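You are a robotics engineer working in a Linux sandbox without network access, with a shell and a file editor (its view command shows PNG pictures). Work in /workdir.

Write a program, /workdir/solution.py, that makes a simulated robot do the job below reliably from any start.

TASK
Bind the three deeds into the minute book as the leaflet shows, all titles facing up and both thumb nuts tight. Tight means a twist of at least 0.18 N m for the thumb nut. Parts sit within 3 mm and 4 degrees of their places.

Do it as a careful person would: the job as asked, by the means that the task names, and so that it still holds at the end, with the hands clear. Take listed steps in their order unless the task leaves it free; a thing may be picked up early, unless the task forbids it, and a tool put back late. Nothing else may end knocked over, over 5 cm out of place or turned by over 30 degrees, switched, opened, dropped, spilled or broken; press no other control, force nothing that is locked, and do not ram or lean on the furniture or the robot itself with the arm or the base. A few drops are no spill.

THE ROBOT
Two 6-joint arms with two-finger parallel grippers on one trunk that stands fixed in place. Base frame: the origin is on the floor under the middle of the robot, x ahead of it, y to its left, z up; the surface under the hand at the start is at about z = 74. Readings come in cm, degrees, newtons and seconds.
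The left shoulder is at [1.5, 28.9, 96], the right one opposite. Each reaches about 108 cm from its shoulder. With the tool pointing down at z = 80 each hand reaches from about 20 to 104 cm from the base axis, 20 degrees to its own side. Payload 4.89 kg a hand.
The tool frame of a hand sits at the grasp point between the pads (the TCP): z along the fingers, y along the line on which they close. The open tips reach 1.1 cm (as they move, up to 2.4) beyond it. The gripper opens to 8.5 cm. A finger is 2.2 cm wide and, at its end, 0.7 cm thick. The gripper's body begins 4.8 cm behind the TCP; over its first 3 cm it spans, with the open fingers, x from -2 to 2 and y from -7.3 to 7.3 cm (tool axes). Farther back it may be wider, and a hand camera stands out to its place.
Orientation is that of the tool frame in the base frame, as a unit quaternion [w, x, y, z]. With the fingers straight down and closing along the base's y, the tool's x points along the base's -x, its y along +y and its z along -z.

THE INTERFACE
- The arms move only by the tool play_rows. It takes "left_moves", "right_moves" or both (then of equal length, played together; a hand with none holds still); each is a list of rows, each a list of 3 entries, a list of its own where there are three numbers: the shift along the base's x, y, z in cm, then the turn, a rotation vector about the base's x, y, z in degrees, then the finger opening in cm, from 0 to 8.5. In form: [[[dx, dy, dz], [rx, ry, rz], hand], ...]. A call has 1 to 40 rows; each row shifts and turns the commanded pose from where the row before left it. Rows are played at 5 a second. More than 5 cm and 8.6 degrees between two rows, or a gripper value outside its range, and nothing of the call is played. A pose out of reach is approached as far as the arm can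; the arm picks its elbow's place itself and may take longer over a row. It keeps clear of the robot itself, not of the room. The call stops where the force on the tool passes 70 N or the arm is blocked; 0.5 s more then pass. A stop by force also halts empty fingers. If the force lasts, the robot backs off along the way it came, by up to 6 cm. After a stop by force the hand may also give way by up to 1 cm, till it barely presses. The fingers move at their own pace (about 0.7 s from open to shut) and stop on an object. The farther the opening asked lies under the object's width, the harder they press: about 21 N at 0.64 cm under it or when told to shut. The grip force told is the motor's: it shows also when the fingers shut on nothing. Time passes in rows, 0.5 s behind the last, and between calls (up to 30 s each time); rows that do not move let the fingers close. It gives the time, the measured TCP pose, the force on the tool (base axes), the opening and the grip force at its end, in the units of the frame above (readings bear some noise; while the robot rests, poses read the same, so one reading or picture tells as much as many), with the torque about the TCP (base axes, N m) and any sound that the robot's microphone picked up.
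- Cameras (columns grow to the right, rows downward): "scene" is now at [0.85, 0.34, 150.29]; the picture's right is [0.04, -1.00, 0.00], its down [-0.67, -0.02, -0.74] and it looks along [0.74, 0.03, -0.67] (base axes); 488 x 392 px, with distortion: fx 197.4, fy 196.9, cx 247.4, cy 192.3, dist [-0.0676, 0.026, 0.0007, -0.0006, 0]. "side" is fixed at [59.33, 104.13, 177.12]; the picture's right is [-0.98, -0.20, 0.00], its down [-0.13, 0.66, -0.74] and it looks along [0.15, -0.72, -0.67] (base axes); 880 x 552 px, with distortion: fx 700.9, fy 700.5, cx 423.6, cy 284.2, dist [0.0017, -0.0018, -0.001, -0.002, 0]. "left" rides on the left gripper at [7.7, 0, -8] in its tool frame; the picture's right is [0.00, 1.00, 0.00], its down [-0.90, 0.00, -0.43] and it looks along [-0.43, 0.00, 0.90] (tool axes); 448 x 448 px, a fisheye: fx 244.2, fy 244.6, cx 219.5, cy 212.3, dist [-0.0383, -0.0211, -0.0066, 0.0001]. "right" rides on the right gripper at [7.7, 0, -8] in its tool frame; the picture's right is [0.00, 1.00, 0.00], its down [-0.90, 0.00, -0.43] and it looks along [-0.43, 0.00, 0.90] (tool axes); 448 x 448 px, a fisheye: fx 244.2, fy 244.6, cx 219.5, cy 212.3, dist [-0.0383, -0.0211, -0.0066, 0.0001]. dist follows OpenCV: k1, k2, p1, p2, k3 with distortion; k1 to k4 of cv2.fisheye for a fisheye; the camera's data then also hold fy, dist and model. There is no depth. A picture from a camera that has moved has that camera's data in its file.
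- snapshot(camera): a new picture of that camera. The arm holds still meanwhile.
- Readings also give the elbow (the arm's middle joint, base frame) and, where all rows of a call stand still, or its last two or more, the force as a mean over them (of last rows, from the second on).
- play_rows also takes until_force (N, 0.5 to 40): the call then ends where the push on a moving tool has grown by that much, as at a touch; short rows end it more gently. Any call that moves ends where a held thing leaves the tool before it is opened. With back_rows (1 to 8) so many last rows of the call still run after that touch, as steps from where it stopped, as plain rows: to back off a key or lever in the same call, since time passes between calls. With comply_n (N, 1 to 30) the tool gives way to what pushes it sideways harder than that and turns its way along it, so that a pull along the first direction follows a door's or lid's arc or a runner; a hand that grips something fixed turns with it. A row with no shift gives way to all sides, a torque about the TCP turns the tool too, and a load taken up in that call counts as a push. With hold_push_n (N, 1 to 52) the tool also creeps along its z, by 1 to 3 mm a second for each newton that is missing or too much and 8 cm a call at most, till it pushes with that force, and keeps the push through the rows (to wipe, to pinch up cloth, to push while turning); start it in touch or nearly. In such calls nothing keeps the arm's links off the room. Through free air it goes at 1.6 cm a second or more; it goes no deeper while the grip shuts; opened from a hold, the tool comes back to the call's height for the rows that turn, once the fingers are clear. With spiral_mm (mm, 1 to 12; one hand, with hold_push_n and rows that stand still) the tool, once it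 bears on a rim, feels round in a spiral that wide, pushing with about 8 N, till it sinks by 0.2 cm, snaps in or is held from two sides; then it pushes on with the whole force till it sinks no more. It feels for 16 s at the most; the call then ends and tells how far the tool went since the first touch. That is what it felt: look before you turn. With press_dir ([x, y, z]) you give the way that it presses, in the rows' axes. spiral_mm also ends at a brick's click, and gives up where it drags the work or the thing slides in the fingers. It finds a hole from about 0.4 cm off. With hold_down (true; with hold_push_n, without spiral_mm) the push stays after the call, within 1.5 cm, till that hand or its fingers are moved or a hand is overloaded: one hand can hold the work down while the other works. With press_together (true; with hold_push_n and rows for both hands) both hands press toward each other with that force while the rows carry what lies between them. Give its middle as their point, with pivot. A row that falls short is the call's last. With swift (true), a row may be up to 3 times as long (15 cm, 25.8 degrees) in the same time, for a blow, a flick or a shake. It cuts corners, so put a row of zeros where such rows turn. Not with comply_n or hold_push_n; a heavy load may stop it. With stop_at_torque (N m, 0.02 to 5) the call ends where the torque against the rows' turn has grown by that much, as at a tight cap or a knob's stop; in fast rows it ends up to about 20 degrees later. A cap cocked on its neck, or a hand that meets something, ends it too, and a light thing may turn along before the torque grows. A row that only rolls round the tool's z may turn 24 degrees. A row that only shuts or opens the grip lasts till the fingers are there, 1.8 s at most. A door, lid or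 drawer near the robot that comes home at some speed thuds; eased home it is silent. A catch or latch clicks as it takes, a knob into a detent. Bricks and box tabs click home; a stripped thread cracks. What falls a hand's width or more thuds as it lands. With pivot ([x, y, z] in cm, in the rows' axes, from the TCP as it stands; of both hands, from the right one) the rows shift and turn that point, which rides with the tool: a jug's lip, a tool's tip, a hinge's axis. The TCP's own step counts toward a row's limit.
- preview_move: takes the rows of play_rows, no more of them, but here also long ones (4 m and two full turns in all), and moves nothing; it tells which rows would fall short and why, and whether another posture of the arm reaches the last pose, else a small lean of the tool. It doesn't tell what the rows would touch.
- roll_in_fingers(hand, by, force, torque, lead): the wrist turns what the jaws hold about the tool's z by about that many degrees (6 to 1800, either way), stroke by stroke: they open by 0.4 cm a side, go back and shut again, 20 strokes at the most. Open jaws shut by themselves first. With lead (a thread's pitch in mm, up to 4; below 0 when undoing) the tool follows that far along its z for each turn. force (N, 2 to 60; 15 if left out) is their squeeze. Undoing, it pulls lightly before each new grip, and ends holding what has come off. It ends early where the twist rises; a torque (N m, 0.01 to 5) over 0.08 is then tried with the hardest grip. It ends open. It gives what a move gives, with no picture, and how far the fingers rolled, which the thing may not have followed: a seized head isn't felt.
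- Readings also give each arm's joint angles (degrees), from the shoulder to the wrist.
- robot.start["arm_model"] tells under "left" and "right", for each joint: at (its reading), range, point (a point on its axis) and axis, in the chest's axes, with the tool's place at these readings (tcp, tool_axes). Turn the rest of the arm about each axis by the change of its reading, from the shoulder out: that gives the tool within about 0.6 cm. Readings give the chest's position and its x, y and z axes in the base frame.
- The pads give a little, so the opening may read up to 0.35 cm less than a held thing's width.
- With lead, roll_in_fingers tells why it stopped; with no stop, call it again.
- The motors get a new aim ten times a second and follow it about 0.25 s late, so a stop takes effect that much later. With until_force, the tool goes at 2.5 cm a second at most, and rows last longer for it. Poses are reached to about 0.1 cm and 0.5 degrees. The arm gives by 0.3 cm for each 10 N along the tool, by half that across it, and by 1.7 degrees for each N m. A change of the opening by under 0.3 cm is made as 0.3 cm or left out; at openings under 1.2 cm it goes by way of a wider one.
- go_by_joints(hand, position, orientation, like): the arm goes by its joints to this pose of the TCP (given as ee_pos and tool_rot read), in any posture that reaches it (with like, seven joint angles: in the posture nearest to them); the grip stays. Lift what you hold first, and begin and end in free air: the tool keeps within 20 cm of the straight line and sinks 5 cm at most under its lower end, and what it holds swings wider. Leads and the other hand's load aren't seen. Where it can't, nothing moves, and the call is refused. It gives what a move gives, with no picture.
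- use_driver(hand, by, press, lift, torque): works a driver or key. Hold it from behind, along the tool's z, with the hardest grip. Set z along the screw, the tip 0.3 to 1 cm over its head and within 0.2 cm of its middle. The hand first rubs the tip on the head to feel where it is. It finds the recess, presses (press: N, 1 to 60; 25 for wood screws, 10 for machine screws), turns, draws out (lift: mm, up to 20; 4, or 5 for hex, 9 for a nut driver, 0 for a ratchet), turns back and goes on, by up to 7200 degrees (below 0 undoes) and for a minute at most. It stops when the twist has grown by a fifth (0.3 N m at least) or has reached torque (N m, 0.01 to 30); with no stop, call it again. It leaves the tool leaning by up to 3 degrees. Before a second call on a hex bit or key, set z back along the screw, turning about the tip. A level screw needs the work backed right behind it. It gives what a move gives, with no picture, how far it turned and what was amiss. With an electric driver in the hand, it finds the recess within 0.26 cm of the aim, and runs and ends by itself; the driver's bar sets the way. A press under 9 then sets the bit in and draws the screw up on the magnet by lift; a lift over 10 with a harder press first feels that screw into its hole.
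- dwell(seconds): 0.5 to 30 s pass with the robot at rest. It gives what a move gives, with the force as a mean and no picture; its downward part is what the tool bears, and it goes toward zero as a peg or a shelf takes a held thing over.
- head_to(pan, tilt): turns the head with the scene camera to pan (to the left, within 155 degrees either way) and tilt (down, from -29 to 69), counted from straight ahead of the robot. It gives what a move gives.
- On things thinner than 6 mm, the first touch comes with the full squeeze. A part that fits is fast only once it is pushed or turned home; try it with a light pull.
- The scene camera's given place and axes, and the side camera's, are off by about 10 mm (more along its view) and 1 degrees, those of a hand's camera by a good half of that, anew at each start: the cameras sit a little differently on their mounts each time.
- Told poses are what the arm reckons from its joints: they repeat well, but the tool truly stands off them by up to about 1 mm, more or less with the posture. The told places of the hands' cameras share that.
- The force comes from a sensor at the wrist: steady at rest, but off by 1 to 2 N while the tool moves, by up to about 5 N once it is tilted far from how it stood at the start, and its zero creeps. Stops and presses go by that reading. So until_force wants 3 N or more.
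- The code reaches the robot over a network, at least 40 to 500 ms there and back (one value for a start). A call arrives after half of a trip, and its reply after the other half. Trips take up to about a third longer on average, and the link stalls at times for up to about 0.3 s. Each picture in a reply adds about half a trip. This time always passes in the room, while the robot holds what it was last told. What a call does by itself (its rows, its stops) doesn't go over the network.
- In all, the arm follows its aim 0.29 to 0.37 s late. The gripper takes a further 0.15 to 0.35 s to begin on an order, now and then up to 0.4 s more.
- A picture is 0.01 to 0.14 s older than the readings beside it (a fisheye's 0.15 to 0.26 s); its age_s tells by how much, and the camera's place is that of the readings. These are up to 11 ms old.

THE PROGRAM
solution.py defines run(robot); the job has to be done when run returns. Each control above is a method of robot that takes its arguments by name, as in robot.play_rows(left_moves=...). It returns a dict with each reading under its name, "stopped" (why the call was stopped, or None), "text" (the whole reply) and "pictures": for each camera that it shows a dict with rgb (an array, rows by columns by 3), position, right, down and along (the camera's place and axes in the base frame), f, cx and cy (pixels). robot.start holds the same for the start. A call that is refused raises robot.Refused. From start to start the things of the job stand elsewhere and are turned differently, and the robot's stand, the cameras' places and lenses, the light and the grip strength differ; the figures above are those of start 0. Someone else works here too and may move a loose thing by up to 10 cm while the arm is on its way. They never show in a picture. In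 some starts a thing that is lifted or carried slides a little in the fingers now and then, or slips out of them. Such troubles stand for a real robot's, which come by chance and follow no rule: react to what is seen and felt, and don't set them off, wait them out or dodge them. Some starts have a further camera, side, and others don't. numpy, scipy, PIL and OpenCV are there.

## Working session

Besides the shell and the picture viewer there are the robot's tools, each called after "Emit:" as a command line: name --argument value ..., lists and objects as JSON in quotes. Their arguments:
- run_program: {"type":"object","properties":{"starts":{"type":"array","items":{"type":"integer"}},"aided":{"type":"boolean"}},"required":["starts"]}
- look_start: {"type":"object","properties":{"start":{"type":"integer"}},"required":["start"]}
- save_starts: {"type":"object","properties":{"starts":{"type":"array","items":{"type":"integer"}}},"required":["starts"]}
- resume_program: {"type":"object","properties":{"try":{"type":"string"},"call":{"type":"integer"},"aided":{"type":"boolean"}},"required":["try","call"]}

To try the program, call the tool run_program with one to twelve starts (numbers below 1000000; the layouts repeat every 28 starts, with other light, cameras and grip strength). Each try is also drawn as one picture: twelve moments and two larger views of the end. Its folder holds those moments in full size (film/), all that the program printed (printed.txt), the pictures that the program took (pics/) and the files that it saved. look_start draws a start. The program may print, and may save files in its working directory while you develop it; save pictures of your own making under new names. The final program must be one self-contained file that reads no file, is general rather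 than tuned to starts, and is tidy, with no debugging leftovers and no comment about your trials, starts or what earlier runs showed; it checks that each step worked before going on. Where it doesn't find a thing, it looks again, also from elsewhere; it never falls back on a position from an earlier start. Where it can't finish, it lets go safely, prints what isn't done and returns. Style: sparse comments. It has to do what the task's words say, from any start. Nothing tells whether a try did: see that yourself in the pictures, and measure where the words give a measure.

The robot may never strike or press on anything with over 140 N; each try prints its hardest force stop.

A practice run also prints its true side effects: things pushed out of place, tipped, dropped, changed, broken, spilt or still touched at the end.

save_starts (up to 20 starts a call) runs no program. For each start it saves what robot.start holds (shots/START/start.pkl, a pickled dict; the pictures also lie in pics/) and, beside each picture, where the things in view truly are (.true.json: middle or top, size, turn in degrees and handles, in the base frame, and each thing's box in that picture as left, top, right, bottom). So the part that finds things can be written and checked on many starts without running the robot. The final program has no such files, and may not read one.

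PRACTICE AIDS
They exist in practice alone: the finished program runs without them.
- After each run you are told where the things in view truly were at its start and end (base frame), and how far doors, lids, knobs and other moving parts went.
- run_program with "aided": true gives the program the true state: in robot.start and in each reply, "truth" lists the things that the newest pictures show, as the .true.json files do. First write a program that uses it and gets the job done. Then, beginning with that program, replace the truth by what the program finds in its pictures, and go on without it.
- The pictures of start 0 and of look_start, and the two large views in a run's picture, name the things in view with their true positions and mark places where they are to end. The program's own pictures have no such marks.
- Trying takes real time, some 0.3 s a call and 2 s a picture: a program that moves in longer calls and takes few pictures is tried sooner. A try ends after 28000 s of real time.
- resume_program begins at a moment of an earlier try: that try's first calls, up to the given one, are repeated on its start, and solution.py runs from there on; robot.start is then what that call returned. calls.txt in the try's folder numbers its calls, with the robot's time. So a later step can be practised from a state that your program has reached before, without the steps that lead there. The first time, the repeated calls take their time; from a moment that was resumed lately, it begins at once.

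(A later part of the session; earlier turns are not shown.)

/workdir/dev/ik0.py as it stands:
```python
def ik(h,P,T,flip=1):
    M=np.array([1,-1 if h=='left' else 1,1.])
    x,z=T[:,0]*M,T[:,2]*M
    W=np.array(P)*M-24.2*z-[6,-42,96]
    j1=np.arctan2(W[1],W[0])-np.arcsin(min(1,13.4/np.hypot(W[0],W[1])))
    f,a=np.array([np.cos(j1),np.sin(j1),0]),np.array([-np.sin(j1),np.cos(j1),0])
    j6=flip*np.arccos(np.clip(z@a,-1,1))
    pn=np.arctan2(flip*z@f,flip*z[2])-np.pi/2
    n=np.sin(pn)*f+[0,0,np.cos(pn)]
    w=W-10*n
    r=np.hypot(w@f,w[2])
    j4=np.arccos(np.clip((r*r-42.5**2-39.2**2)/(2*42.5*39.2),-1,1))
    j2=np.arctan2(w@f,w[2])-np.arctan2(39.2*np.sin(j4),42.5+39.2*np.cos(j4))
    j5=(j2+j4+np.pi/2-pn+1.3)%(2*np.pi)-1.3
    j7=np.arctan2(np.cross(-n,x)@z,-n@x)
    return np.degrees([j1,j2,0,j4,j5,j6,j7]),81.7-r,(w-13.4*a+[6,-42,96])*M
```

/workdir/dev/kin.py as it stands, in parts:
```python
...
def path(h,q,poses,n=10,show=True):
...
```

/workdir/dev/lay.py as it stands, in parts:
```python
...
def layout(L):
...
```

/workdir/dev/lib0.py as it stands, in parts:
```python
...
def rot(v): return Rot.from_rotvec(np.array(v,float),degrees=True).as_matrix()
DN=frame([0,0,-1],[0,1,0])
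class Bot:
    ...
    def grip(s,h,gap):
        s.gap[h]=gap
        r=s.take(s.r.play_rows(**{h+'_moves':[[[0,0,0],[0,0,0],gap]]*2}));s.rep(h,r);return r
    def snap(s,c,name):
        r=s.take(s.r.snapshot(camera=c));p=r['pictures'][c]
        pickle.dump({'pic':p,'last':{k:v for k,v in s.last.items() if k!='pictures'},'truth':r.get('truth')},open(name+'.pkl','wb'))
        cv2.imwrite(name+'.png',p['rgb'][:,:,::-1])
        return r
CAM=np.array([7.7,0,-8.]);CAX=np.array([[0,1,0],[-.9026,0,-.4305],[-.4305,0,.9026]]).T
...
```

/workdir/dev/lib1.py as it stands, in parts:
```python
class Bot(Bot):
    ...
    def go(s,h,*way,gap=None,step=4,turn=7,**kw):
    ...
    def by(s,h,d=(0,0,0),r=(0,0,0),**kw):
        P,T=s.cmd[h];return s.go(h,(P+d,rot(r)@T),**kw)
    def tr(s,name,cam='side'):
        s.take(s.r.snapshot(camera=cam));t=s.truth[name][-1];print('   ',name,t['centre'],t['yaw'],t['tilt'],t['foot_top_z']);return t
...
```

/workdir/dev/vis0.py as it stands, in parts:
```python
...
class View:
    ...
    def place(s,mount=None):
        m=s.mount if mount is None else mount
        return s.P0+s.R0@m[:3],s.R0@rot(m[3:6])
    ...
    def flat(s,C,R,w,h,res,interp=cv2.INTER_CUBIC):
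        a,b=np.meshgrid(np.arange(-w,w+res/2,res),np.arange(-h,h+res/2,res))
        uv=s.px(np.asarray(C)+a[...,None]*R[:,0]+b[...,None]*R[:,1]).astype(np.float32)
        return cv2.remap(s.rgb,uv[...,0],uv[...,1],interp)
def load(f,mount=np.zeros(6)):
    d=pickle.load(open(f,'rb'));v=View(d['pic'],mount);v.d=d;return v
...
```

```bash
cd /workdir && cat dev/vis0.py dev/lay.py dev/mont.py && cat runs/009_start2/calls.txt && cat runs/009_start2/printed.txt | head -50
```

```text
import numpy as np, cv2, pickle
from scipy.spatial.transform import Rotation as Rot
from scipy.optimize import least_squares
from scipy.ndimage import map_coordinates, gaussian_filter1d
def rot(v): return Rot.from_rotvec(np.array(v,float),degrees=True).as_matrix()
class View:
    def __init__(s,pic,mount=np.zeros(6)):
        s.pic=pic;s.rgb=pic['rgb'].astype(np.float32);s.mount=np.array(mount)
        s.R0=Rot.from_matrix(np.c_[pic['right'],pic['down'],pic['along']]).as_matrix();s.P0=np.array(pic['position'],float)
    def place(s,mount=None):
        m=s.mount if mount is None else mount
        return s.P0+s.R0@m[:3],s.R0@rot(m[3:6])
    def px(s,X,mount=None):
        P,R=s.place(mount);c=(np.asarray(X,float)-P)@R;p=s.pic;k=p['dist']
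        if p['model']=='fisheye':
            r=np.hypot(c[...,0],c[...,1])+1e-9;t=np.arctan2(r,c[...,2]);t=np.minimum(t,1.25)
            g=t*(1+t**2*(k[0]+t**2*(k[1]+t**2*(k[2]+t**2*k[3]))))/r
            x,y=c[...,0]*g,c[...,1]*g
        else:
            z=np.maximum(c[...,2],1e-3);x,y=c[...,0]/z,c[...,1]/z;r=x*x+y*y;g=1+r*(k[0]+r*(k[1]+r*k[4]))
            x,y=x*g+2*k[2]*x*y+k[3]*(r+2*x*x),y*g+k[2]*(r+2*y*y)+2*k[3]*x*y
        return np.stack([p['f']*x+p['cx'],p['fy']*y+p['cy']],-1)
    def ray(s,uv):
        p=s.pic;k=p['dist'];uv=np.asarray(uv,float)
        x,y=(uv[...,0]-p['cx'])/p['f'],(uv[...,1]-p['cy'])/p['fy'];r=np.hypot(x,y)+1e-9;t=r.copy()
        for _ in range(12): t=r/(1+t**2*(k[0]+t**2*(k[1]+t**2*(k[2]+t**2*k[3]))))
        return np.stack([x/r*np.sin(t),y/r*np.sin(t),np.cos(t)],-1)@s.place()[1].T
    def on(s,uv,z):
        d=s.ray(uv);P=s.place()[0];return P+d*((z-P[2])/d[...,2])[...,None]
    def flat(s,C,R,w,h,res,interp=cv2.INTER_CUBIC):
        a,b=np.meshgrid(np.arange(-w,w+res/2,res),np.arange(-h,h+res/2,res))
        uv=s.px(np.asarray(C)+a[...,None]*R[:,0]+b[...,None]*R[:,1]).astype(np.float32)
        return cv2.remap(s.rgb,uv[...,0],uv[...,1],interp)
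def load(f,mount=np.zeros(6)):
    d=pickle.load(open(f,'rb'));v=View(d['pic'],mount);v.d=d;return v
def outline(hx,hy,step=1.0,trim=.7):
    P=[];N=[]
    for s in(1,-1):
        for y in np.arange(-hy+trim,hy-trim+1e-6,step): P.append([s*hx,y,0]);N.append([s,0,0])
        for x in np.arange(-hx+trim,hx-trim+1e-6,step): P.append([x,s*hy,0]);N.append([0,s,0])
    return np.array(P,float),np.array(N,float)
def edges(v,img,X,N,reach,thr):
    uv=v.px(X);t=v.px(X+.05*np.cross(N,[0,0,1]))-uv;n=np.c_[t[:,1],-t[:,0]];n/=np.linalg.norm(n,axis=1)[:,None]
    n*=np.sign(((v.px(X+.05*N)-uv)*n).sum(1))[:,None];t=np.c_[-n[:,1],n[:,0]]
    s=np.arange(-reach-2,reach+2.01,.25)
    prof=np.mean([map_coordinates(img,(uv[:,None]+s[:,None]*n[:,None]+k*t[:,None])[...,::-1].transpose(2,0,1),order=1) for k in(-1.5,-.5,.5,1.5)],0)
    g=-gaussian_filter1d(prof,2.5,axis=1,order=1)*4
    i=g[:,8:-8].argmax(1)+8;r=np.arange(len(i));a,b,c=g[r,i-1],g[r,i],g[r,i+1]
    off=s[i]+.25*np.clip(.5*(a-c)/(a-2*b+c-1e-9),-1,1)
    ok=(b>thr)&(i>8)&(i<len(s)-9)&(np.hypot(*(uv-[v.pic['cx'],v.pic['cy']]).T)<215)&(uv.min(1)>4)&(uv.max(1)<443)
    return uv+off[:,None]*n,n,ok
def fit_board(views,b,mount,fixmount=False):
    B,BN=outline(11,15.35)
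    def pts(b): return B@rot([0,0,b[2]]).T+[b[0],b[1],b[3]],BN@rot([0,0,b[2]]).T
    x=np.r_[b,mount,0.]
    for reach in(10,6,3,2):
        obs=[]
        for v in views:
            v.mount=x[4:10];obs.append(edges(v,v.rgb[...,2],*pts(x[:4]),reach,8))
        def res(x,each=False):
            X=pts(x[:4])[0]
            r=[(((v.px(X,x[4:10])-uv)*n).sum(1)+x[10])[ok] for v,(uv,n,ok) in zip(views,obs)]
            if each: return r
            return np.r_[np.concatenate(r),(x[4:10]-mount)*(1000 if fixmount else 1),(x[3]-79.4)*1]
        x=least_squares(res,x,loss='soft_l1' if reach>3 else 'cauchy',f_scale=.4).x
    for v in views: v.mount=x[4:10]
    return x,[(round(float(np.median(np.abs(r))),2),len(r)) for r in res(x,True)]
import json,glob,numpy as np
def layout(L):
    th={'nuts':[]}
    for s in (L,L+28,L+56):
      for f in glob.glob(f'/workdir/shots/{s}/pics/*.true.json'):
        for t in json.load(open(f))['things']:
            if t['name']=='thumb nut':
                if all(np.hypot(*(np.array(t['centre'])-n)[:2])>1 for n in th['nuts']): th['nuts'].append(np.array(t['centre']))
            else: th[t['name'].split()[0]]=(np.array(t['centre']),t['yaw'])
    if 'back' not in th: th['back']=(np.array([81.3,27.0,81.2]),-88)
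    return th
import sys,cv2,numpy as np
# mont.py out cols scale files...
out,cols,sc=sys.argv[1],int(sys.argv[2]),float(sys.argv[3])
ims=[]
for f in sys.argv[4:]:
    crop=None
    if ':' in f: f,c=f.split(':');crop=list(map(int,c.split(',')))
    im=cv2.imread(f)
    if im is None: print('missing',f);continue
    if crop: im=im[crop[1]:crop[3],crop[0]:crop[2]]
    im=cv2.resize(im,None,fx=sc,fy=sc,interpolation=cv2.INTER_CUBIC if sc>1 else cv2.INTER_AREA)
    p=f.split('/')
    cv2.putText(im,(p[1]+' ' if p[0]=='runs' else '')+p[-1][:-4],(3,14),0,0.45,(255,0,255),1)
    ims.append(im)
H=max(i.shape[0] for i in ims);W=max(i.shape[1] for i in ims)
rows=-(-len(ims)//cols)
M=np.zeros((rows*H,cols*W,3),np.uint8)
for k,i in enumerate(ims): M[k//cols*H:k//cols*H+i.shape[0],k%cols*W:k%cols*W+i.shape[1]]=i
cv2.imwrite(out,M)
1 1.8 s play_rows
2 3.8 s play_rows
3 5.5 s play_rows
4 7.3 s play_rows
5 14.9 s play_rows
6 15.0 s snapshot
7 20.1 s play_rows
8 20.2 s snapshot
9 27.0 s play_rows
10 27.1 s snapshot
11 28.9 s play_rows
12 29.1 s snapshot
13 29.2 s snapshot
14 29.4 s snapshot
15 30.4 s play_rows
16 30.5 s snapshot
17 31.5 s play_rows
18 31.6 s snapshot
19 32.7 s play_rows
20 32.8 s snapshot
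21 33.8 s play_rows
22 33.9 s snapshot
23 34.9 s play_rows
24 35.0 s snapshot
25 36.0 s play_rows
26 36.1 s snapshot
27 37.2 s play_rows
28 37.3 s snapshot
29 38.3 s play_rows
30 38.4 s snapshot
31 39.5 s play_rows
32 39.5 s snapshot
33 40.6 s play_rows
34 40.7 s snapshot
35 41.7 s play_rows
36 41.8 s snapshot
37 42.8 s play_rows
38 42.9 s snapshot
39 44.0 s play_rows
40 44.0 s snapshot
41 45.1 s play_rows
42 45.2 s snapshot
43 46.2 s play_rows
44 46.3 s snapshot
45 47.3 s play_rows
46 47.4 s snapshot
47 48.5 s play_rows
48 48.5 s snapshot
49 49.6 s play_rows
50 49.7 s snapshot
51 50.7 s play_rows
52 50.8 s snapshot
53 51.8 s play_rows
54 51.9 s snapshot
55 53.0 s play_rows
56 53.1 s snapshot
57 54.1 s play_rows
58 54.2 s snapshot
59 55.2 s play_rows
60 55.3 s snapshot
61 56.4 s play_rows
62 56.5 s snapshot
63 57.5 s play_rows
64 57.6 s snapshot
65 58.6 s play_rows
66 58.7 s snapshot
67 59.8 s play_rows
68 59.9 s snapshot
69 60.9 s play_rows
70 61.0 s snapshot
71 62.0 s play_rows
72 62.1 s snapshot
73 63.2 s play_rows
74 63.2 s snapshot
75 64.3 s play_rows
76 64.4 s snapshot
77 64.5 s snapshot
t=1.8 l [ 54.99  50.04 111.91] dP [-0.01  0.04 -0.09] dR [-0.23  0.   -0.11] F [0.0, 0.3, 0.3] M [-0.02, -0.02, 0.0] g 8.53 0.0 q [-25.0, -1.8, 0.0, 95.2, 93.3, 89.9, -25.1] 
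t=3.8 r [ 72.26  -2.54 103.  ] dP [-0.01  0.09 -0.01] dR [-0.11  0.04  0.07] F [-0.5, 0.2, -0.2] M [-0.03, -0.1, 0.0] g 3.05 0.1 q [19.7, 44.3, 0.0, 43.1, 80.0, 86.8, 24.6] 
t=5.5 r [75.29 -2.82 94.99] dP [ 0.03  0.07 -0.02] dR [-0.01  0.03 -0.05] F [-0.3, 0.6, 0.4] M [-0.1, -0.07, 0.02] g 3.05 0.0 q [18.8, 49.5, 0.0, 45.4, 87.6, 86.8, 23.7] 
t=7.3 r [75.29 -2.83 94.98] dP [ 0.03  0.06 -0.03] dR [-0.12  0.04 -0.05] F [-0.43, 0.56, 0.42] M [-0.11, -0.26, -0.03] g 0.6 39.3 q [18.8, 49.5, 0.0, 45.4, 87.6, 86.8, 23.7] 
t=14.9 r [ 50.04  -6.1  122.1 ] dP [0.04 0.06 0.03] dR [-0.24 -0.06 -0.09] F [1.8, 3.2, -2.4] M [-0.11, -0.02, 0.28] g 0.6 38.7 q [0.0, 5.4, 0.0, 124.6, 129.9, -21.7, -0.2] 
    yellow punched deed [51.3, 3.1, 125.6] -6.0 21 [121.0, 130.2]
t=20.1 r [67.   28.55 88.7 ] dP [-0.02  0.07 -0.01] dR [ 0.16 -0.14 -0.14] F [1.7, 0.7, -0.7] M [-0.02, 0.69, 0.0] g 0.6 39.2 q [50.9, 66.7, 0.0, 41.9, 13.5, -132.0, -85.8] 
    yellow punched deed [76.8, 29.0, 87.9] -87.0 4 [86.8, 89.1]
t=27.0 l [86.99 29.01 93.09] dP [-0.01  0.01  0.09] dR [0.03 0.12 0.09] F [-0.6, -0.6, 0.7] M [0.05, 0.07, 0.07] g 8.53 0.2 q [-0.3, 38.8, 0.0, 88.7, 167.3, 90.0, 164.8] 
t=28.9 r [69.91 28.57 85.71] dP [-0.11  0.09 -0.  ] dR [ 0.15 -0.03 -0.03] F [1.5, 0.7, -0.5] M [-0.01, 0.71, -0.02] g 0.6 39.7 q [49.2, 71.8, 0.0, 36.0, 12.7, -130.3, -86.0] 
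t=30.4 r [69.91 28.57 85.73] dP [-0.11  0.09  0.02] dR [ 0.15 -0.03 -0.03] F [1.54, 0.68, -0.74] M [-0.02, 0.71, -0.03] g 0.6 39.2 q [49.2, 71.8, 0.0, 36.0, 12.7, -130.3, -86.0] 
     cam (0, 0, 0) (0, 0, 0) [60.91 35.   86.4 ] [0. 0. 0.]
t=31.5 r [69.91 28.57 85.73] dP [-0.11  0.09  0.02] dR [ 0.15 -0.03 -0.03] F [1.52, 0.66, -0.71] M [-0.02, 0.66, -0.02] g 0.6 39.0 q [49.2, 71.8, 0.0, 36.0, 12.7, -130.3, -86.0] 
     cam (0, 0, 0) (0, 0, 0) [60.91 35.   86.4 ] [0. 0. 0.]
t=32.7 r [69.91 28.57 85.73] dP [-0.11  0.09  0.02] dR [ 0.15 -0.03 -0.03] F [1.51, 0.68, -0.71] M [-0.01, 0.69, 0.0] g 0.6 39.1 q [49.2, 71.8, 0.0, 36.0, 12.7, -130.3, -86.0] 
     cam (0, 0, 0) (0, 0, 0) [60.91 35.   86.4 ] [0. 0. 0.]
t=33.8 r [69.91 28.57 85.73] dP [-0.14  0.09  0.02] dR [ 0.15 -0.03 -0.03] F [1.5, 0.6, -0.9] M [-0.01, 0.64, -0.01] g 0.6 39.3 q [49.2, 71.8, 0.0, 36.0, 12.7, -130.3, -86.0] 
     cam (0.03, 0, 0) (0, 0, 0) [60.91 35.   86.4 ] [-0.01  0.    0.  ]
t=34.9 r [69.99 28.57 85.75] dP [-0.09  0.09  0.04] dR [ 0.15 -0.03 -0.03] F [1.2, 0.3, -0.3] M [-0.02, 0.73, 0.05] g 0.6 39.8 q [49.2, 71.9, 0.0, 35.8, 12.6, -130.3, -86.0] 
     cam (0.03, 0, 0) (0, 0, 0) [60.98 34.98 86.35] [-0.01 -0.   -0.02]
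t=36.0 r [70.06 28.58 85.72] dP [-0.05  0.1   0.01] dR [ 0.15 -0.03 -0.03] F [1.4, 0.8, -0.7] M [-0.01, 0.66, -0.05] g 0.6 39.0 q [49.1, 71.9, 0.0, 35.7, 12.5, -130.2, -86.0] 
     cam (0.03, 0, 0) (0, 0, 0) [61.09 34.98 86.36] [-0.    0.01 -0.01]
t=37.2 r [70.06 28.58 85.73] dP [-0.08  0.1   0.02] dR [ 0.15 -0.03 -0.03] F [1.1, 1.0, -0.7] M [-0.01, 0.67, -0.08] g 0.6 39.5 q [49.1, 71.9, 0.0, 35.7, 12.5, -130.2, -86.0] 
     cam (0.03, 0, 0) (0, 0, 0) [61.08 34.98 86.37] [-0.    0.01 -0.01]
t=38.3 r [70.06 28.58 85.73] dP [-0.05  0.1   0.02] dR [ 0.15 -0.03 -0.03] F [1.3, 0.8, -0.8] M [0.0, 0.66, -0.05] g 0.6 39.2 q [49.1, 71.9, 0.0, 35.7, 12.5, -130.2, -86.0] 
     cam (-0.03, 0, 0) (0, 0, 0) [61.08 34.98 86.37] [-0.    0.01 -0.01]
t=39.5 r [70.06 28.58 85.73] dP [-0.02  0.1   0.02] dR [ 0.15 -0.03 -0.03] F [1.4, 0.8, -0.8] M [-0.01, 0.66, -0.04] g 0.6 39.1 q [49.1, 71.9, 0.0, 35.7, 12.5, -130.2, -86.0] 
     cam (-0.03, 0, 0) (0, 0, 0) [61.09 34.98 86.37] [-0.    0.01 -0.01]
t=40.6 r [69.98 28.52 85.75] dP [-0.07  0.04  0.04] dR [ 0.15 -0.03 -0.03] F [1.8, 0.7, -0.8] M [0.01, 0.67, -0.01] g 0.6 39.5 q [49.1, 71.7, 0.0, 36.1, 12.8, -130.3, -86.0] 
     cam (-0.03, 0, 0) (0, 0, 0) [60.96 34.92 86.39] [ 0.02  0.01 -0.02]
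t=41.7 r [69.98 28.51 85.74] dP [-0.04  0.03  0.03] dR [ 0.15 -0.03 -0.03] F [1.6, 0.8, -0.9] M [0.0, 0.66, -0.04] g 0.6 39.0 q [49.1, 71.7, 0.0, 36.1, 12.8, -130.3, -86.0] 
     cam (-0.03, 0, 0) (0, 0, 0) [60.96 34.92 86.38] [ 0.01  0.01 -0.02]
t=42.8 r [69.98 28.51 85.74] dP [-0.04  0.    0.03] dR [ 0.15 -0.03 -0.03] F [1.5, 0.7, -1.0] M [0.0, 0.65, -0.02] g 0.6 39.7 q [49.1, 71.7, 0.0, 36.1, 12.8, -130.3, -86.0] 
     cam (0, 0.03, 0) (0, 0, 0) [60.96 34.92 86.38] [ 0.02  0.01 -0.02]
t=44.0 r [69.93 28.61 85.67] dP [-0.09  0.07 -0.04] dR [ 0.15 -0.03 -0.03] F [1.7, 0.3, -0.3] M [-0.02, 0.73, 0.03] g 0.6 39.3 q [49.2, 71.8, 0.0, 36.0, 12.7, -130.3, -86.0] 
     cam (0, 0.03, 0) (0, 0, 0) [60.92 34.99 86.29] [ 0. -0. -0.]
t=45.1 r [69.94 28.61 85.68] dP [-0.08  0.04 -0.03] dR [ 0.15 -0.03 -0.03] F [1.3, -0.1, -0.5] M [-0.01, 0.7, 0.07] g 0.6 39.3 q [49.2, 71.8, 0.0, 36.0, 12.7, -130.3, -86.0] 
     cam (0, 0.03, 0) (0, 0, 0) [60.93 34.99 86.3 ] [ 0.01 -0.01 -0.  ]
t=46.2 r [69.97 28.7  85.7 ] dP [-0.05  0.1  -0.01] dR [ 0.15 -0.03 -0.03] F [1.7, 0.2, -0.7] M [0.0, 0.67, 0.04] g 0.6 39.3 q [49.2, 72.0, 0.0, 35.5, 12.5, -130.3, -86.0] 
     cam (0, 0.03, 0) (0, 0, 0) [60.96 35.09 86.38] [-0.01 -0.   -0.  ]
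t=47.3 r [69.98 28.68 85.74] dP [-0.04  0.11  0.03] dR [ 0.15 -0.03 -0.03] F [1.4, 0.8, -0.7] M [-0.01, 0.67, -0.04] g 0.6 39.3 q [49.2, 72.0, 0.0, 35.6, 12.5, -130.3, -86.0] 
     cam (0, -0.03, 0) (0, 0, 0) [60.97 35.08 86.39] [-0.    0.   -0.01]
t=48.5 r [69.98 28.68 85.74] dP [-0.04  0.14  0.03] dR [ 0.15 -0.03 -0.03] F [1.2, 0.5, -0.6] M [-0.01, 0.68, -0.01] g 0.6 39.0 q [49.2, 72.0, 0.0, 35.6, 12.5, -130.3, -86.0] 
     cam (0, -0.03, 0) (0, 0, 0) [60.97 35.08 86.39] [-0.    0.   -0.01]
t=49.6 r [69.98 28.61 85.71] dP [-0.04  0.1  -0.  ] dR [ 0.15 -0.03 -0.03] F [1.5, 0.8, -0.9] M [-0.01, 0.66, -0.04] g 0.6 39.0 q [49.2, 71.9, 0.0, 35.8, 12.6, -130.3, -86.0] 
     cam (0, -0.03, 0) (0, 0, 0) [60.97 34.98 86.4 ] [ 0.01 -0.02 -0.01]
t=50.7 r [69.99 28.54 85.76] dP [-0.03  0.06  0.05] dR [ 0.15 -0.03 -0.03] F [1.4, 0.9, -1.0] M [0.0, 0.64, -0.06] g 0.6 39.0 q [49.1, 71.8, 0.0, 36.0, 12.7, -130.3, -86.0] 
     cam (0, -0.03, 0) (0, 0, 0) [60.98 34.96 86.4 ] [ 0.   -0.   -0.02]
t=51.8 r [69.99 28.53 85.76] dP [-0.03  0.05  0.05] dR [ 0.15 -0.03 -0.13] F [1.3, 1.0, -0.9] M [-0.02, 0.65, -0.07] g 0.6 38.8 q [49.1, 71.8, 0.0, 36.0, 12.7, -130.3, -86.0] 
     cam (0, 0, 0) (0, 0, 0.1) [60.97 34.96 86.4 ] [-0.    0.   -0.02]
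```

```bash
cd /workdir && ls runs/009_start2 runs/009_start2/film shots/2 shots/2/pics w; python3 dev/mont.py w/m.png 2 1.0 runs/009_start2/a1.png runs/009_start2/a2.png runs/009_start2/b2.png runs/009_start2/s2.png:200,100,648,548; cat dev/t1.py; cat dev/kin.py
```

```text
runs/009_start2:
a1.pkl
a1.png
a2.pkl
a2.png
a3.pkl
a3.png
b2.pkl
b2.png
calls.txt
film
film.png
pics
printed.txt
s2.pkl
s2.png
solution.py

runs/009_start2/film:
00_0s.png
01_6s.png
02_15s.png
03_20s.png
04_27s.png
05_33s.png
06_38s.png
07_44s.png
08_50s.png
09_55s.png
10_61s.png
11_65s.png

shots/2:
pics
start.pkl

shots/2/pics:
000_left.json
000_left.png
000_left.true.json
000_right.json
000_right.png
000_right.true.json
000_scene.json
000_scene.png
000_scene.true.json
000_side.json
000_side.png
000_side.true.json

w:
a.png
b.png
m0.png
m1.png
m2.npy
m2.png
import sys;sys.path.insert(0,'/workdir/dev')
exec(open('/workdir/dev/lib0.py').read());exec(open('/workdir/dev/ik0.py').read())
from lay import layout
from kin import fk
for h in('left','right'):
  for fl in(1,-1):
    P,T=np.array([70,10,90.]),rot([20,-50,30])@DN
    q=ik(h,P,T,fl)[0];p,t=fk(h,q);print(q.round(0),(p-P).round(2),np.abs(t-T).max().round(3))
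for L in range(28):
    th=layout(L);c,yaw=th['back'];B=rot([0,0,yaw+90]);out='%2d '%L
    for k,h in(('yellow','right'),('blue','right'),('green','left'),('red','left')):
        d,y=th[k];y=(y+90)%180-90;best=None
        for al in range(-20,21):
            Td=rot([0,0,y])@rot([0,-al,0])@DN
            m1=ik(h,[d[0],d[1],95],Td)[1]
            s=1 if h=='right' else -1
            Tp=B@rot([0,5,0])@rot([0,0,-s*al])@frame([1,0,0],[0,0,s])
            m2=min(ik(h,np.r_[(c+B@[-9.3,0,0])[:2],z],Tp,-1)[1] for z in(82,87))
            if best is None or min(m1,m2)>best[0]: best=(min(m1,m2),al)
        out+=' %s %.1f a=%d'%(k[0],*best)
    post=np.r_[(c+B@[9.3,0,0])[:2],83.5]
    out+=' | bar'
    for lean,t in((0,0),(30,0),(45,0),(60,0),(45,5),(60,5)):
        out+=' %.1f'%max(ik(h,post-2.0*T[:,2]+[0,0,1],T)[1] for h,s in(('left',1),('right',-1)) for T in [B@rot([0,-t,0])@rot([-s*lean,0,0])@rot([0,0,90*s])@DN])
    print(out)
import pickle, numpy as np
from scipy.spatial.transform import Rotation as Rot
from scipy.optimize import least_squares
D=pickle.load(open('/workdir/shots/0/start.pkl','rb'))
CH=np.array([0,0,96.])
def fk(h,q,links=False):
    m=D['arm_model'][h]
    R=np.eye(3);t=np.zeros(3);pts=[]
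    for i in range(7):
        p=np.array(m['point'][i]);a=np.array(m['axis'][i])
        pts.append(R@p+t+CH)
        if not a.any(): continue
        r=Rot.from_rotvec(a/np.linalg.norm(a)*np.radians(q[i]-m['at'][i])).as_matrix()
        t=R@(p-r@p)+t;R=R@r
    P=R@np.array(m['tcp'])+t+CH;T=R@np.array(m['tool_axes']).T
    return (P,T,pts) if links else (P,T)
def ik(h,P,T,q0):
    def f(q):
        p,t=fk(h,q);return np.r_[p-P,30*Rot.from_matrix(t@T.T).as_rotvec()]
    r=least_squares(f,np.array(q0,float))
    return r.x,np.linalg.norm(r.fun)
def frame(z,y):
    z=np.array(z,float);z/=np.linalg.norm(z);y=np.array(y,float);y-=z*(y@z);y/=np.linalg.norm(y)
    return np.c_[np.cross(y,z),y,z]
def path(h,q,poses,n=10,show=True):
    P,T=fk(h,q)
    for P1,T1 in poses:
        rv=Rot.from_matrix(T1@T.T).as_rotvec()
        worst=0
        for k in range(1,n+1):
            q,e=ik(h,P+(np.array(P1)-P)*k/n,Rot.from_rotvec(rv*k/n).as_matrix()@T,q);worst=max(worst,e)
        P,T=np.array(P1,float),T1
        pts=fk(h,q,True)[2]
        if show: print(np.round(P,0),np.round(q,0),'err %.2f'%worst,'elbow',np.round(pts[3],0),'w1',np.round(pts[4],0),'w2',np.round(pts[5],0))
    return q
if __name__=='__main__':
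    DN=frame([0,0,-1],[0,1,0])
    for h,y0,s in(('right',-32,1),('left',36,-1)):
        for yb in (4,30):
            print(h,yb)
            q=D['arm_model'][h]['at']
            path(h,q,[([83,y0,95],DN),([83,y0,105],DN),([92,y0,105],DN),([70,yb,105],frame([1,0,0],[0,0,s])),([70,yb,81],frame([1,0,-.05],[0,0,s])),([80,yb,81],frame([1,0,-.05],[0,0,s])),([64,yb,81],frame([1,0,-.05],[0,0,s]))])
```

View /workdir/w/m.png

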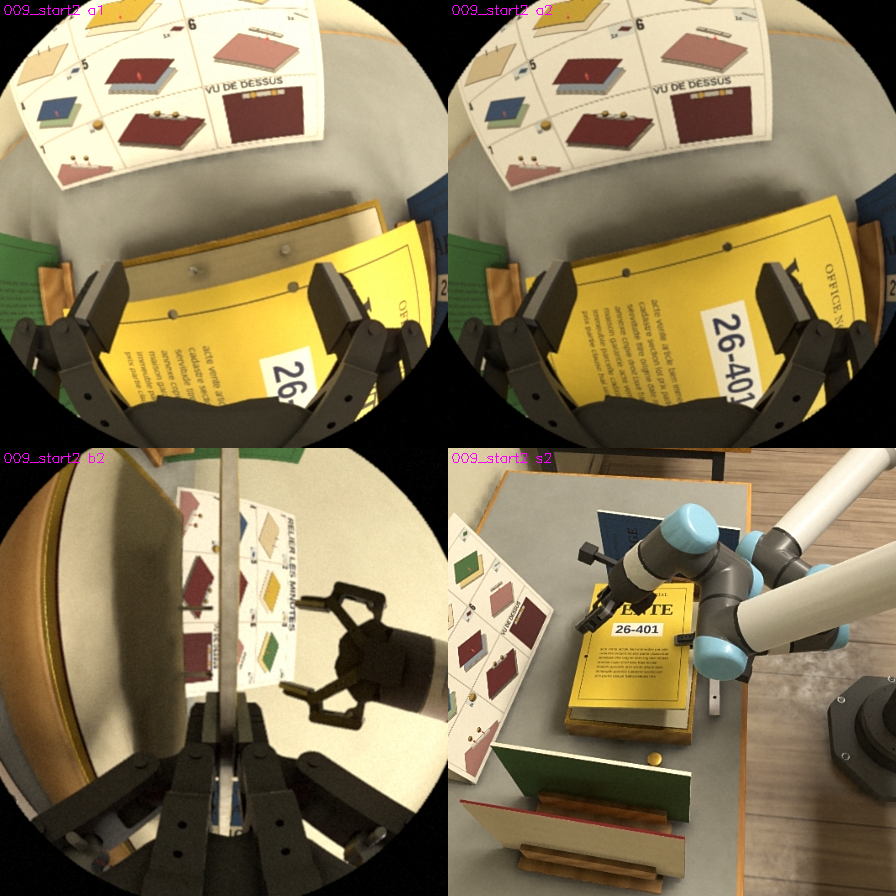

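View /workdir/start0/pics/000_side.png

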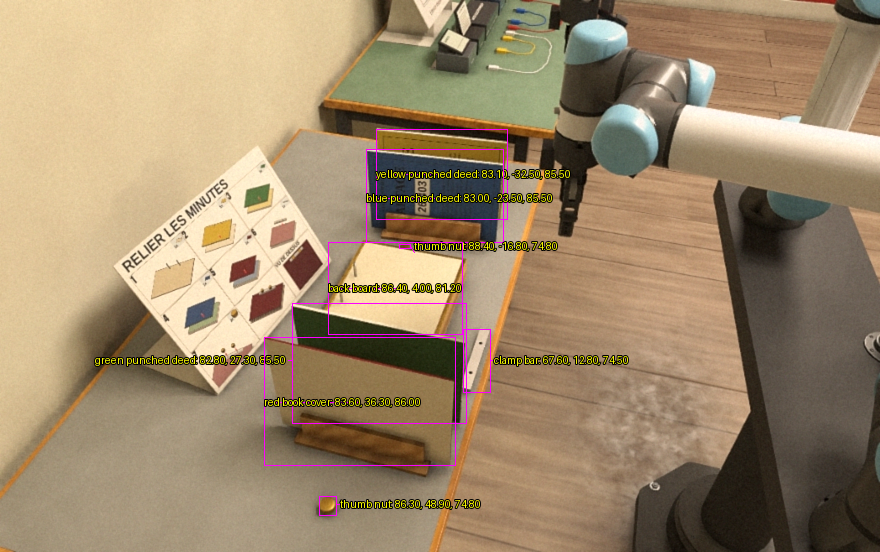

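```bash
cd /workdir && cat > dev/t4.py <<'EOF'
import sys;sys.path.insert(0,'/workdir/dev')
exec(open('/workdir/dev/lib0.py').read());exec(open('/workdir/dev/ik0.py').read())
from lay import layout
for L in range(28):
    th=layout(L);c,yaw=th['back'];B=rot([0,0,yaw+90])
    post=np.r_[(c+B@[9.3,0,0])[:2],83.5]
    out='%2d book %.1f %.1f %d'%(L,c[0],c[1],yaw+90)
    for h,by in(('left',42),('right',-42)):
        best=None
        for az in range(-75,76,5):
          for tilt in range(25,86,5):
            T=rot([0,0,az])@rot([0,-tilt,0])@rot([0,0,180])@DN
            u=rot([0,0,az])[:,0]
            for back in range(0,20):
                eye=post+[0,0,19]-back*u
                P=eye-T@CAM
                ray=(post-eye)/np.linalg.norm(post-eye);off=np.degrees(np.arcsin(ray@(T@CAX[:,1])))
                if off>18 or off<-35: continue
                if max(ik(h,P,T,f)[1] for f in(1,))>1.5:
                    sc=back+.01*abs(az)+.01*tilt
                    if best is None or sc<best[0]: best=(sc,back,az,tilt,off)
                    break
        out+=' | %s back %s az %s tilt %s off %.0f'%(h,*best[1:]) if best else ' | none'
    out+=' | bar %s %s nuts %s'%(th['clamp'][0][:2],th['clamp'][1],[n[:2].tolist() for n in th['nuts']]) if 'clamp' in th else ''
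    print(out)
EOF
python3 dev/t4.py
```

```text
 0 book 86.4 4.0 -5 | left back 0 az 0 tilt 25 off -0 | right back 0 az 0 tilt 25 off -0 | bar [67.6 12.8] -95.0 nuts [[86.3, 48.9], [88.4, -16.8]]
 1 book 83.2 19.9 1 | left back 0 az 0 tilt 25 off -0 | right back 2 az 25 tilt 40 off 8 | bar [66.1 20.5] 109.0 nuts [[71.5, 39.9], [91.0, 1.9]]
 2 book 79.5 28.6 1 | left back 0 az 0 tilt 25 off -0 | right back 4 az 40 tilt 45 off 8 | bar [63.9 30.1] -86.0 nuts [[73.7, 48.6], [58.2, 20.3]]
 3 book 83.1 16.4 -2 | left back 0 az 0 tilt 25 off -0 | right back 0 az 20 tilt 40 off 15 | bar [65.2 17.5] -83.0 nuts [[68.8, 38.7], [63.7, -0.2]]
 4 book 81.3 6.2 -5 | left back 0 az 0 tilt 25 off -0 | right back 0 az 0 tilt 25 off -0 | bar [64.6  4. ] -103.0 nuts [[72.3, 27.5], [66.8, -12.1]]
 5 book 88.9 24.2 4 | left back 0 az 0 tilt 25 off -0 | right back 9 az 35 tilt 45 off -6 | bar [72.2 26.6] -60.0 nuts [[67.3, 50.2], [89.6, 4.0]]
 6 book 85.3 16.3 -5 | left back 0 az 0 tilt 25 off -0 | right back 1 az 25 tilt 40 off 11 | bar [67.1 13.8] 74.0 nuts [[70.7, 31.2], [83.5, -5.2]]
 7 book 86.5 20.2 -5 | left back 0 az 0 tilt 25 off -0 | right back 4 az 30 tilt 40 off 3 | bar [69.2 24.6] -116.0 nuts [[95.4, 63.7], [68.4, 8.2]]
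 8 book 79.0 29.4 3 | left back 0 az 0 tilt 25 off -0 | right back 5 az 35 tilt 35 off -5 | bar [61.4 23.4] -76.0 nuts [[61.0, 50.8], [67.9, -0.7]]
 9 book 84.1 25.1 -1 | left back 0 az 0 tilt 25 off -0 | right back 6 az 30 tilt 35 off -8 | bar [68.5 19.9] 95.0 nuts [[66.7, 6.6], [88.6, 4.5]]
10 book 83.4 23.6 1 | left back 0 az 0 tilt 25 off -0 | right back 4 az 35 tilt 40 off 3 | bar [66.3 12. ] -97.0 nuts [[66.1, 34.6], [87.2, 4.0]]
11 book 87.2 13.1 -3 | left back 0 az 0 tilt 25 off -0 | right back 1 az 25 tilt 40 off 11 | bar [71.1 17. ] -92.0 nuts [[83.5, 33.9], [75.5, -7.3]]
12 book 84.2 1.9 -7 | left back 0 az 0 tilt 25 off -0 | right back 0 az 0 tilt 25 off -0 | bar [67.4  8.3] 78.0 nuts [[69.3, 25.8], [66.5, -4.3]]
13 book 82.2 23.6 -2 | left back 0 az 0 tilt 25 off -0 | right back 3 az 30 tilt 40 off 6 | bar [66.5 24.4] -87.0 nuts [[73.7, 43.8], [63.3, 9.5]]
14 book 79.2 19.7 6 | left back 0 az 0 tilt 25 off -0 | right back 0 az 20 tilt 35 off 10 | bar [62.2 17.9] -71.0 nuts [[58.2, 45.7], [75.0, -26.9]]
15 book 82.8 12.1 1 | left back 0 az 0 tilt 25 off -0 | right back 0 az 5 tilt 30 off 5 | bar [67.6 23.5] -77.0 nuts [[65.1, -3.7], [86.1, -6.9]]
16 book 89.5 17.2 -4 | left back 0 az 0 tilt 25 off -0 | right back 5 az 25 tilt 45 off 5 | bar [72.7 13.8] -101.0 nuts [[75.5, 34.6], [70.0, 2.4]]
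17 book 82.5 3.8 -4 | left back 0 az 0 tilt 25 off -0 | right back 0 az 0 tilt 25 off -0 | bar [72.4 23.4] 179.0 nuts [[66.0, -4.2], [66.4, 11.0]]
18 book 86.9 25.0 3 | left back 0 az 0 tilt 25 off -0 | right back 8 az 30 tilt 45 off -3 | bar [71.2 12.8] -112.0 nuts [[93.2, 46.0], [85.0, 3.6]]
19 book 81.3 27.0 2 | left back 0 az 0 tilt 25 off -0 | right back 5 az 30 tilt 40 off -0 | bar [66.4 33.4] 90.0 nuts [[61.4, 37.3], [64.5, 13.3]]
20 book 82.8 23.9 -1 | left back 0 az 0 tilt 25 off -0 | right back 4 az 35 tilt 35 off -2 | bar [66.  31.1] 93.0 nuts [[66.8, 45.0], [79.5, -20.3]]
21 book 81.1 17.8 6 | left back 0 az 0 tilt 25 off -0 | right back 0 az 20 tilt 40 off 15 | bar [63.  18.9] 75.0 nuts [[63.3, 35.3], [65.2, -3.3]]
22 book 87.9 15.9 -5 | left back 0 az 0 tilt 25 off -0 | right back 3 az 25 tilt 40 off 6 | bar [72.  9.] -99.0 nuts [[71.6, 38.3], [66.8, 5.8]]
23 book 83.6 17.7 -1 | left back 0 az 0 tilt 25 off -0 | right back 1 az 20 tilt 45 off 16 | bar [66.6  2.2] -114.0 nuts [[71.6, 38.7], [84.2, -4.0]]
24 book 85.3 11.6 0 | left back 0 az 0 tilt 25 off -0 | right back 0 az 10 tilt 40 off 15 | bar [68.4  2.7] -77.0 nuts [[72.5, 31.2], [91.4, -34.6]]
25 book 83.5 1.6 -6 | left back 0 az 0 tilt 25 off -0 | right back 0 az 0 tilt 25 off -0 | bar [66.3 17.6] 102.0 nuts [[79.2, 22.6], [80.5, -17.4]]
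26 book 82.3 5.5 -6 | left back 0 az 0 tilt 25 off -0 | right back 0 az 0 tilt 25 off -0 | bar [66.   6.2] 77.0 nuts [[89.2, 25.5], [63.5, -5.4]]
27 book 86.7 14.2 1 | left back 0 az 0 tilt 25 off -0 | right back 2 az 20 tilt 40 off 8 | bar [71.6 12.5] -89.0 nuts [[67.3, 12.1], [67.3, 3.2]]
```

```bash
cd /workdir && cat > dev/t5.py <<'EOF'
exec(open('/workdir/dev/vis0.py').read())
m=np.load('/workdir/w/m2.npy');print(m)
B=rot([0,0,m[2]]);c=np.array([m[0],m[1],79.4])
ims=[]
for f,z in(('a1',83.4),('a2',84.7),('a3',84.7)):
    v=load(f'/workdir/runs/009_start2/{f}.pkl',m[4:10])
    R=np.c_[-B[:,1],-B[:,0]]
    ims.append(v.flat(np.r_[(c+B@[9.3,0,0])[:2],z],R,6,1.8,.015))
    for s in(4,-4): cv2.circle(ims[-1],(int(400+s/.015),120),int(.25/.015),(255,0,0),1)
cv2.imwrite('/workdir/w/a.png',np.vstack(ims)[:,:,::-1].clip(0,255))
EOF
python3 dev/t5.py
```

```text
[ 7.94570323e+01  2.86172727e+01  8.02049574e-01  7.93606464e+01
 -3.57251040e-02 -7.83757539e-05  9.92718467e-01 -2.15078845e-01
  1.03720824e-01 -3.87623789e-01  2.79349284e-01][ WARN:0@0.331] global loadsave.cpp:1063 imwrite_ Unsupported depth image for selected encoder is fallbacked to CV_8U.
```

View /workdir/w/a.png

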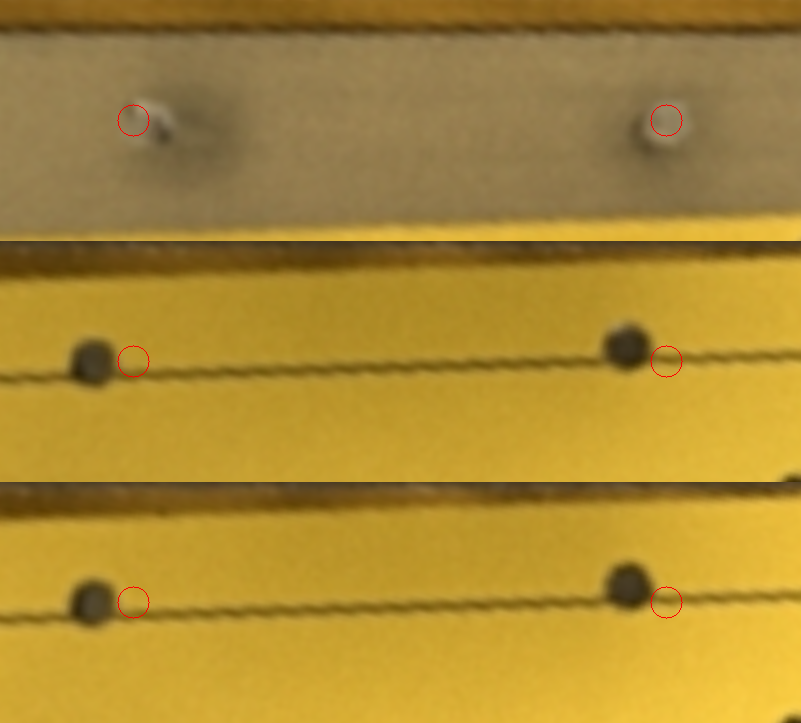

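```bash
cd /workdir && cat > dev/lib2.py <<'EOF'
def find_holes(v,C,B,reach=1.2,res=.02):
    im=v.flat(C,B,reach+1,4+reach+1,res)
    im=cv2.GaussianBlur(im,(0,0),1.5)
    lg=np.log(np.clip(im,0,255)+12)
    k=int(.75/res);yy,xx=np.mgrid[-k:k+1,-k:k+1]*res;r=np.hypot(xx,yy)
    disc=((r<.33)&(r>.0)).astype(np.float32);ring=((r>.38)&(r<.6)).astype(np.float32)
    a=cv2.filter2D(lg,-1,disc/disc.sum());b=cv2.filter2D(lg,-1,ring/ring.sum())
    sd=np.sqrt(np.maximum(0,cv2.filter2D(lg*lg,-1,ring/ring.sum())-b*b).sum(2))
    sc=np.linalg.norm(a-b,axis=2)-.5*sd
    out=[];n=int(reach/res);cx=int(round((reach+1)/res))
    for s in(-4,4):
        cy=int(round((s+5+reach)/res));w=sc[cy-n:cy+n+1,cx-n:cx+n+1]
        j,i=np.unravel_index(w.argmax(),w.shape)
        out.append(C+B@[(i-n)*res,s+(j-n)*res,0])
    return np.array(out)
def holes3(v,C,B,reach=1.2):
    H=find_holes(v,C,B,reach);E=v.place()[0]
    return E+(H-E)*8/np.linalg.norm(H[1]-H[0])
EOF
cat > dev/e6.py <<'EOF'
def run(robot):
    b=Bot(robot);h='right';o='left'
    mount=np.array([-.0357,0,.9927,-.215,.1037,-.3876])
    c=np.array([79.457,28.617,79.4]);B=rot([0,0,.8]);post=c+B@[9.3,0,4]
    def see(name,z):
        v=View(b.snap(o,name)['pictures'][o],mount)
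        H=holes3(v,np.r_[post[:2],z],B);m=H.mean(0);d=B.T@(H[1]-H[0]);a=np.degrees(np.arctan2(-d[0],d[1]))
        print('   holes',B.T@(m-post),'yaw %.2f'%a);return m,a
    z=84.7
    for i in range(4):
        m,a=see('h%d'%i,z);z=m[2]
        if abs(a)<.25 and np.hypot(*(m-post)[:2])<.04: break
        P,T=b.cmd[h];R=rot([0,0,-a if abs(a)>.25 else 0])
        b.go(h,(np.r_[post[:2],84.3]+R@(P-m),R@T))
    for i,dz in enumerate([.4,.4,.5,1,1]):
        b.by(h,[0,0,-dz],step=.25);z-=dz;m,a=see('d%d'%i,z);z=m[2];b.snap(h,'e%d'%i)
    b.tr('yellow punched deed')
    b.grip(h,1.2);b.snap(h,'f0');b.tr('yellow punched deed')
    b.by(h,B@[-4.5,0,0],step=.5);b.snap(h,'f1');b.tr('yellow punched deed');b.snap(o,'f2')
    b.by(h,B@[-3,0,0]);b.by(h,[0,0,10]);b.snap('side','s')
EOF
cat dev/lib0.py dev/ik0.py dev/lib1.py dev/vis0.py dev/lib2.py dev/e6.py > solution.py
```

```text
(no output)
```

Emit:
resume_program --try "009_start2" --call 15 --aided true

```text
start 2: the program ran to its end; ended at 50 s after 31 calls; force stops 0; side effects: none; picture: runs/010_start2/film.png
truly, at the start (base frame, cm): yellow punched deed middle [75.4, -2.9, 85.5], turned -5.0 degrees; green punched deed middle [81.1, 58.4, 85.5], turned 177.0 degrees; blue punched deed middle [76.2, 6.1, 85.5], turned -5.0 degrees; red book cover middle [81.5, 67.4, 86.0], turned 177.0 degrees; clamp bar middle [63.9, 30.1, 74.5], turned -86.0 degrees; thumb nut middle [73.7, 48.6, 74.8], turned -57.0 degrees; thumb nut middle [58.2, 20.3, 74.8], turned -66.0 degrees; deed holder middle [75.8, 1.6, 77.0], turned -95.0 degrees; back board middle [79.5, 28.6, 81.2], turned -89.0 degrees
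truly, at the end (base frame, cm): yellow punched deed middle [79.3, 28.7, 79.7], turned -89.0 degrees; green punched deed middle [81.1, 58.4, 85.5], turned 177.0 degrees; blue punched deed middle [76.2, 6.1, 85.5], turned -5.0 degrees; red book cover middle [81.5, 67.4, 86.0], turned 177.0 degrees; clamp bar middle [63.9, 30.1, 74.5], turned -86.0 degrees; thumb nut middle [73.7, 48.6, 74.8], turned -57.0 degrees; thumb nut middle [58.2, 20.3, 74.8], turned -66.0 degrees; back board middle [79.4, 28.7, 81.2], turned -89.0 degrees; leaflet middle [113.3, 34.9, 87.3], turned -95.0 degrees; deed holder middle [75.8, 1.6, 77.0], turned -95.0 degrees; deed holder middle [81.3, 62.9, 77.0], turned -93.0 degrees
   holes [0.087 0.583 1.355] yaw 1.86
t=31.6 r [69.82 28.51 85.22] dP [ 0.   -0.11 -0.08] dR [-0.17 -0.12  0.14] F [2.3, 1.0, -0.3] M [0.01, 0.75, -0.05] g 0.6 39.4 q [49.6, 73.2, 0.0, 33.8, 11.8, -132.5, -85.9] 
   holes [-0.003 -0.044  0.841] yaw 0.15
t=32.8 r [69.85 28.62 85.34] dP [ 0.03 -0.04 -0.01] dR [-0.17 -0.12  0.14] F [1.8, 1.0, -0.1] M [-0.01, 0.75, -0.05] g 0.6 39.1 q [49.7, 73.4, 0.0, 33.2, 11.4, -132.5, -85.9] 
   holes [0.015 0.031 0.934] yaw 0.00
t=34.2 r [69.85 28.57 84.95] dP [ 0.03 -0.09 -0.  ] dR [-0.17 -0.12  0.14] F [2.2, 0.9, -0.3] M [0.0, 0.72, -0.03] g 0.6 39.2 q [49.7, 73.6, 0.0, 33.5, 11.8, -132.5, -85.9] 
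   holes [ 0.007 -0.014  0.581] yaw 0.14
t=35.8 r [69.86 28.56 84.57] dP [ 0.04 -0.1   0.02] dR [-0.17 -0.12  0.14] F [1.4, 0.6, 0.0] M [0.01, 0.78, -0.01] g 0.6 38.9 q [49.6, 73.9, 0.0, 33.4, 12.1, -132.5, -85.9] 
   holes [ 0.053 -0.026  0.133] yaw 0.14
t=37.3 r [69.88 28.63 84.05] dP [ 0.06 -0.03 -0.  ] dR [-0.15 -0.46  0.02] F [1.9, 1.0, 0.4] M [-0.04, 0.42, -0.07] g 0.6 39.4 q [49.7, 74.3, 0.0, 33.5, 13.2, -132.6, -86.3] 
   holes [ 0.117  0.086 -0.317] yaw 0.29
t=39.3 r [69.85 28.69 83.21] dP [0.03 0.03 0.16] dR [-0.07 -1.84 -0.1 ] F [1.4, -0.1, 5.2] M [-0.03, -0.24, -0.1] g 0.6 39.8 q [49.8, 74.9, 0.0, 34.4, 16.4, -133.0, -87.7] 
   holes [ 0.09   0.099 -0.419] yaw -0.00
t=41.2 r [69.85 28.72 82.46] dP [0.03 0.06 0.41] dR [-0.08 -2.7  -0.16] F [-0.2, -0.2, 11.8] M [-0.09, -0.29, -0.29] g 0.68 39.6 q [49.8, 75.4, 0.0, 35.0, 18.6, -133.0, -88.4] 
   holes [ 0.07   0.1   -0.325] yaw -0.14
    yellow punched deed [79.7, 28.8, 82.6] -89.0 1 [82.0, 83.1]
t=44.0 r [69.64 28.73 82.38] dP [-0.18  0.07  0.33] dR [-0.37 -3.63 -0.27] F [0.31, 0.36, 2.36] M [0.04, 0.52, -0.02] g 1.25 0.9 q [49.9, 75.1, 0.0, 36.5, 21.2, -133.3, -89.8] 
    yellow punched deed [79.5, 28.8, 82.4] -89.0 2 [81.7, 83.1]
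t=47.1 r [65.33 28.57 82.1 ] dP [ 0.01 -0.03  0.05] dR [-0.24 -3.85 -0.16] F [2.4, 0.5, 1.9] M [0.03, 0.37, 0.01] g 1.2 0.0 q [52.4, 71.1, 0.0, 45.6, 26.5, -135.7, -89.9] 
    yellow punched deed [79.3, 28.7, 79.7] -89.0 0 [79.4, 80.0]
t=48.5 r [62.39 28.48 82.03] dP [ 0.07 -0.08 -0.02] dR [-0.24 -3.85 -0.16] F [2.7, 1.0, 2.0] M [0.03, 0.39, -0.04] g 1.2 0.0 q [54.1, 68.9, 0.0, 50.5, 29.2, -137.4, -89.9] 
t=49.9 r [62.36 28.47 92.03] dP [ 0.04 -0.09 -0.02] dR [-0.25 -3.74 -0.27] F [2.4, 1.0, 2.1] M [0.02, 0.4, -0.07] g 1.2 0.2 q [54.2, 61.4, 0.0, 50.0, 21.0, -137.4, -89.8]
```

```bash
cd /workdir && R=runs/010_start2; python3 dev/mont.py w/m.png 4 3 $R/d1.png:150,220,250,320 $R/d2.png:150,220,250,320 $R/d4.png:150,220,250,320 $R/f2.png:150,220,250,320 $R/e1.png:170,110,270,210 $R/e2.png:170,110,270,210 $R/e4.png:170,110,270,210 $R/f1.png:130,110,230,210; python3 dev/mont.py w/m1.png 3 0.9 $R/e3.png $R/e4.png $R/f0.png; ls $R/film
```

```text
00_0s.png
01_6s.png
02_6s.png
03_15s.png
04_20s.png
05_27s.png
06_27s.png
07_33s.png
08_39s.png
09_47s.png
10_47s.png
11_50s.png
```

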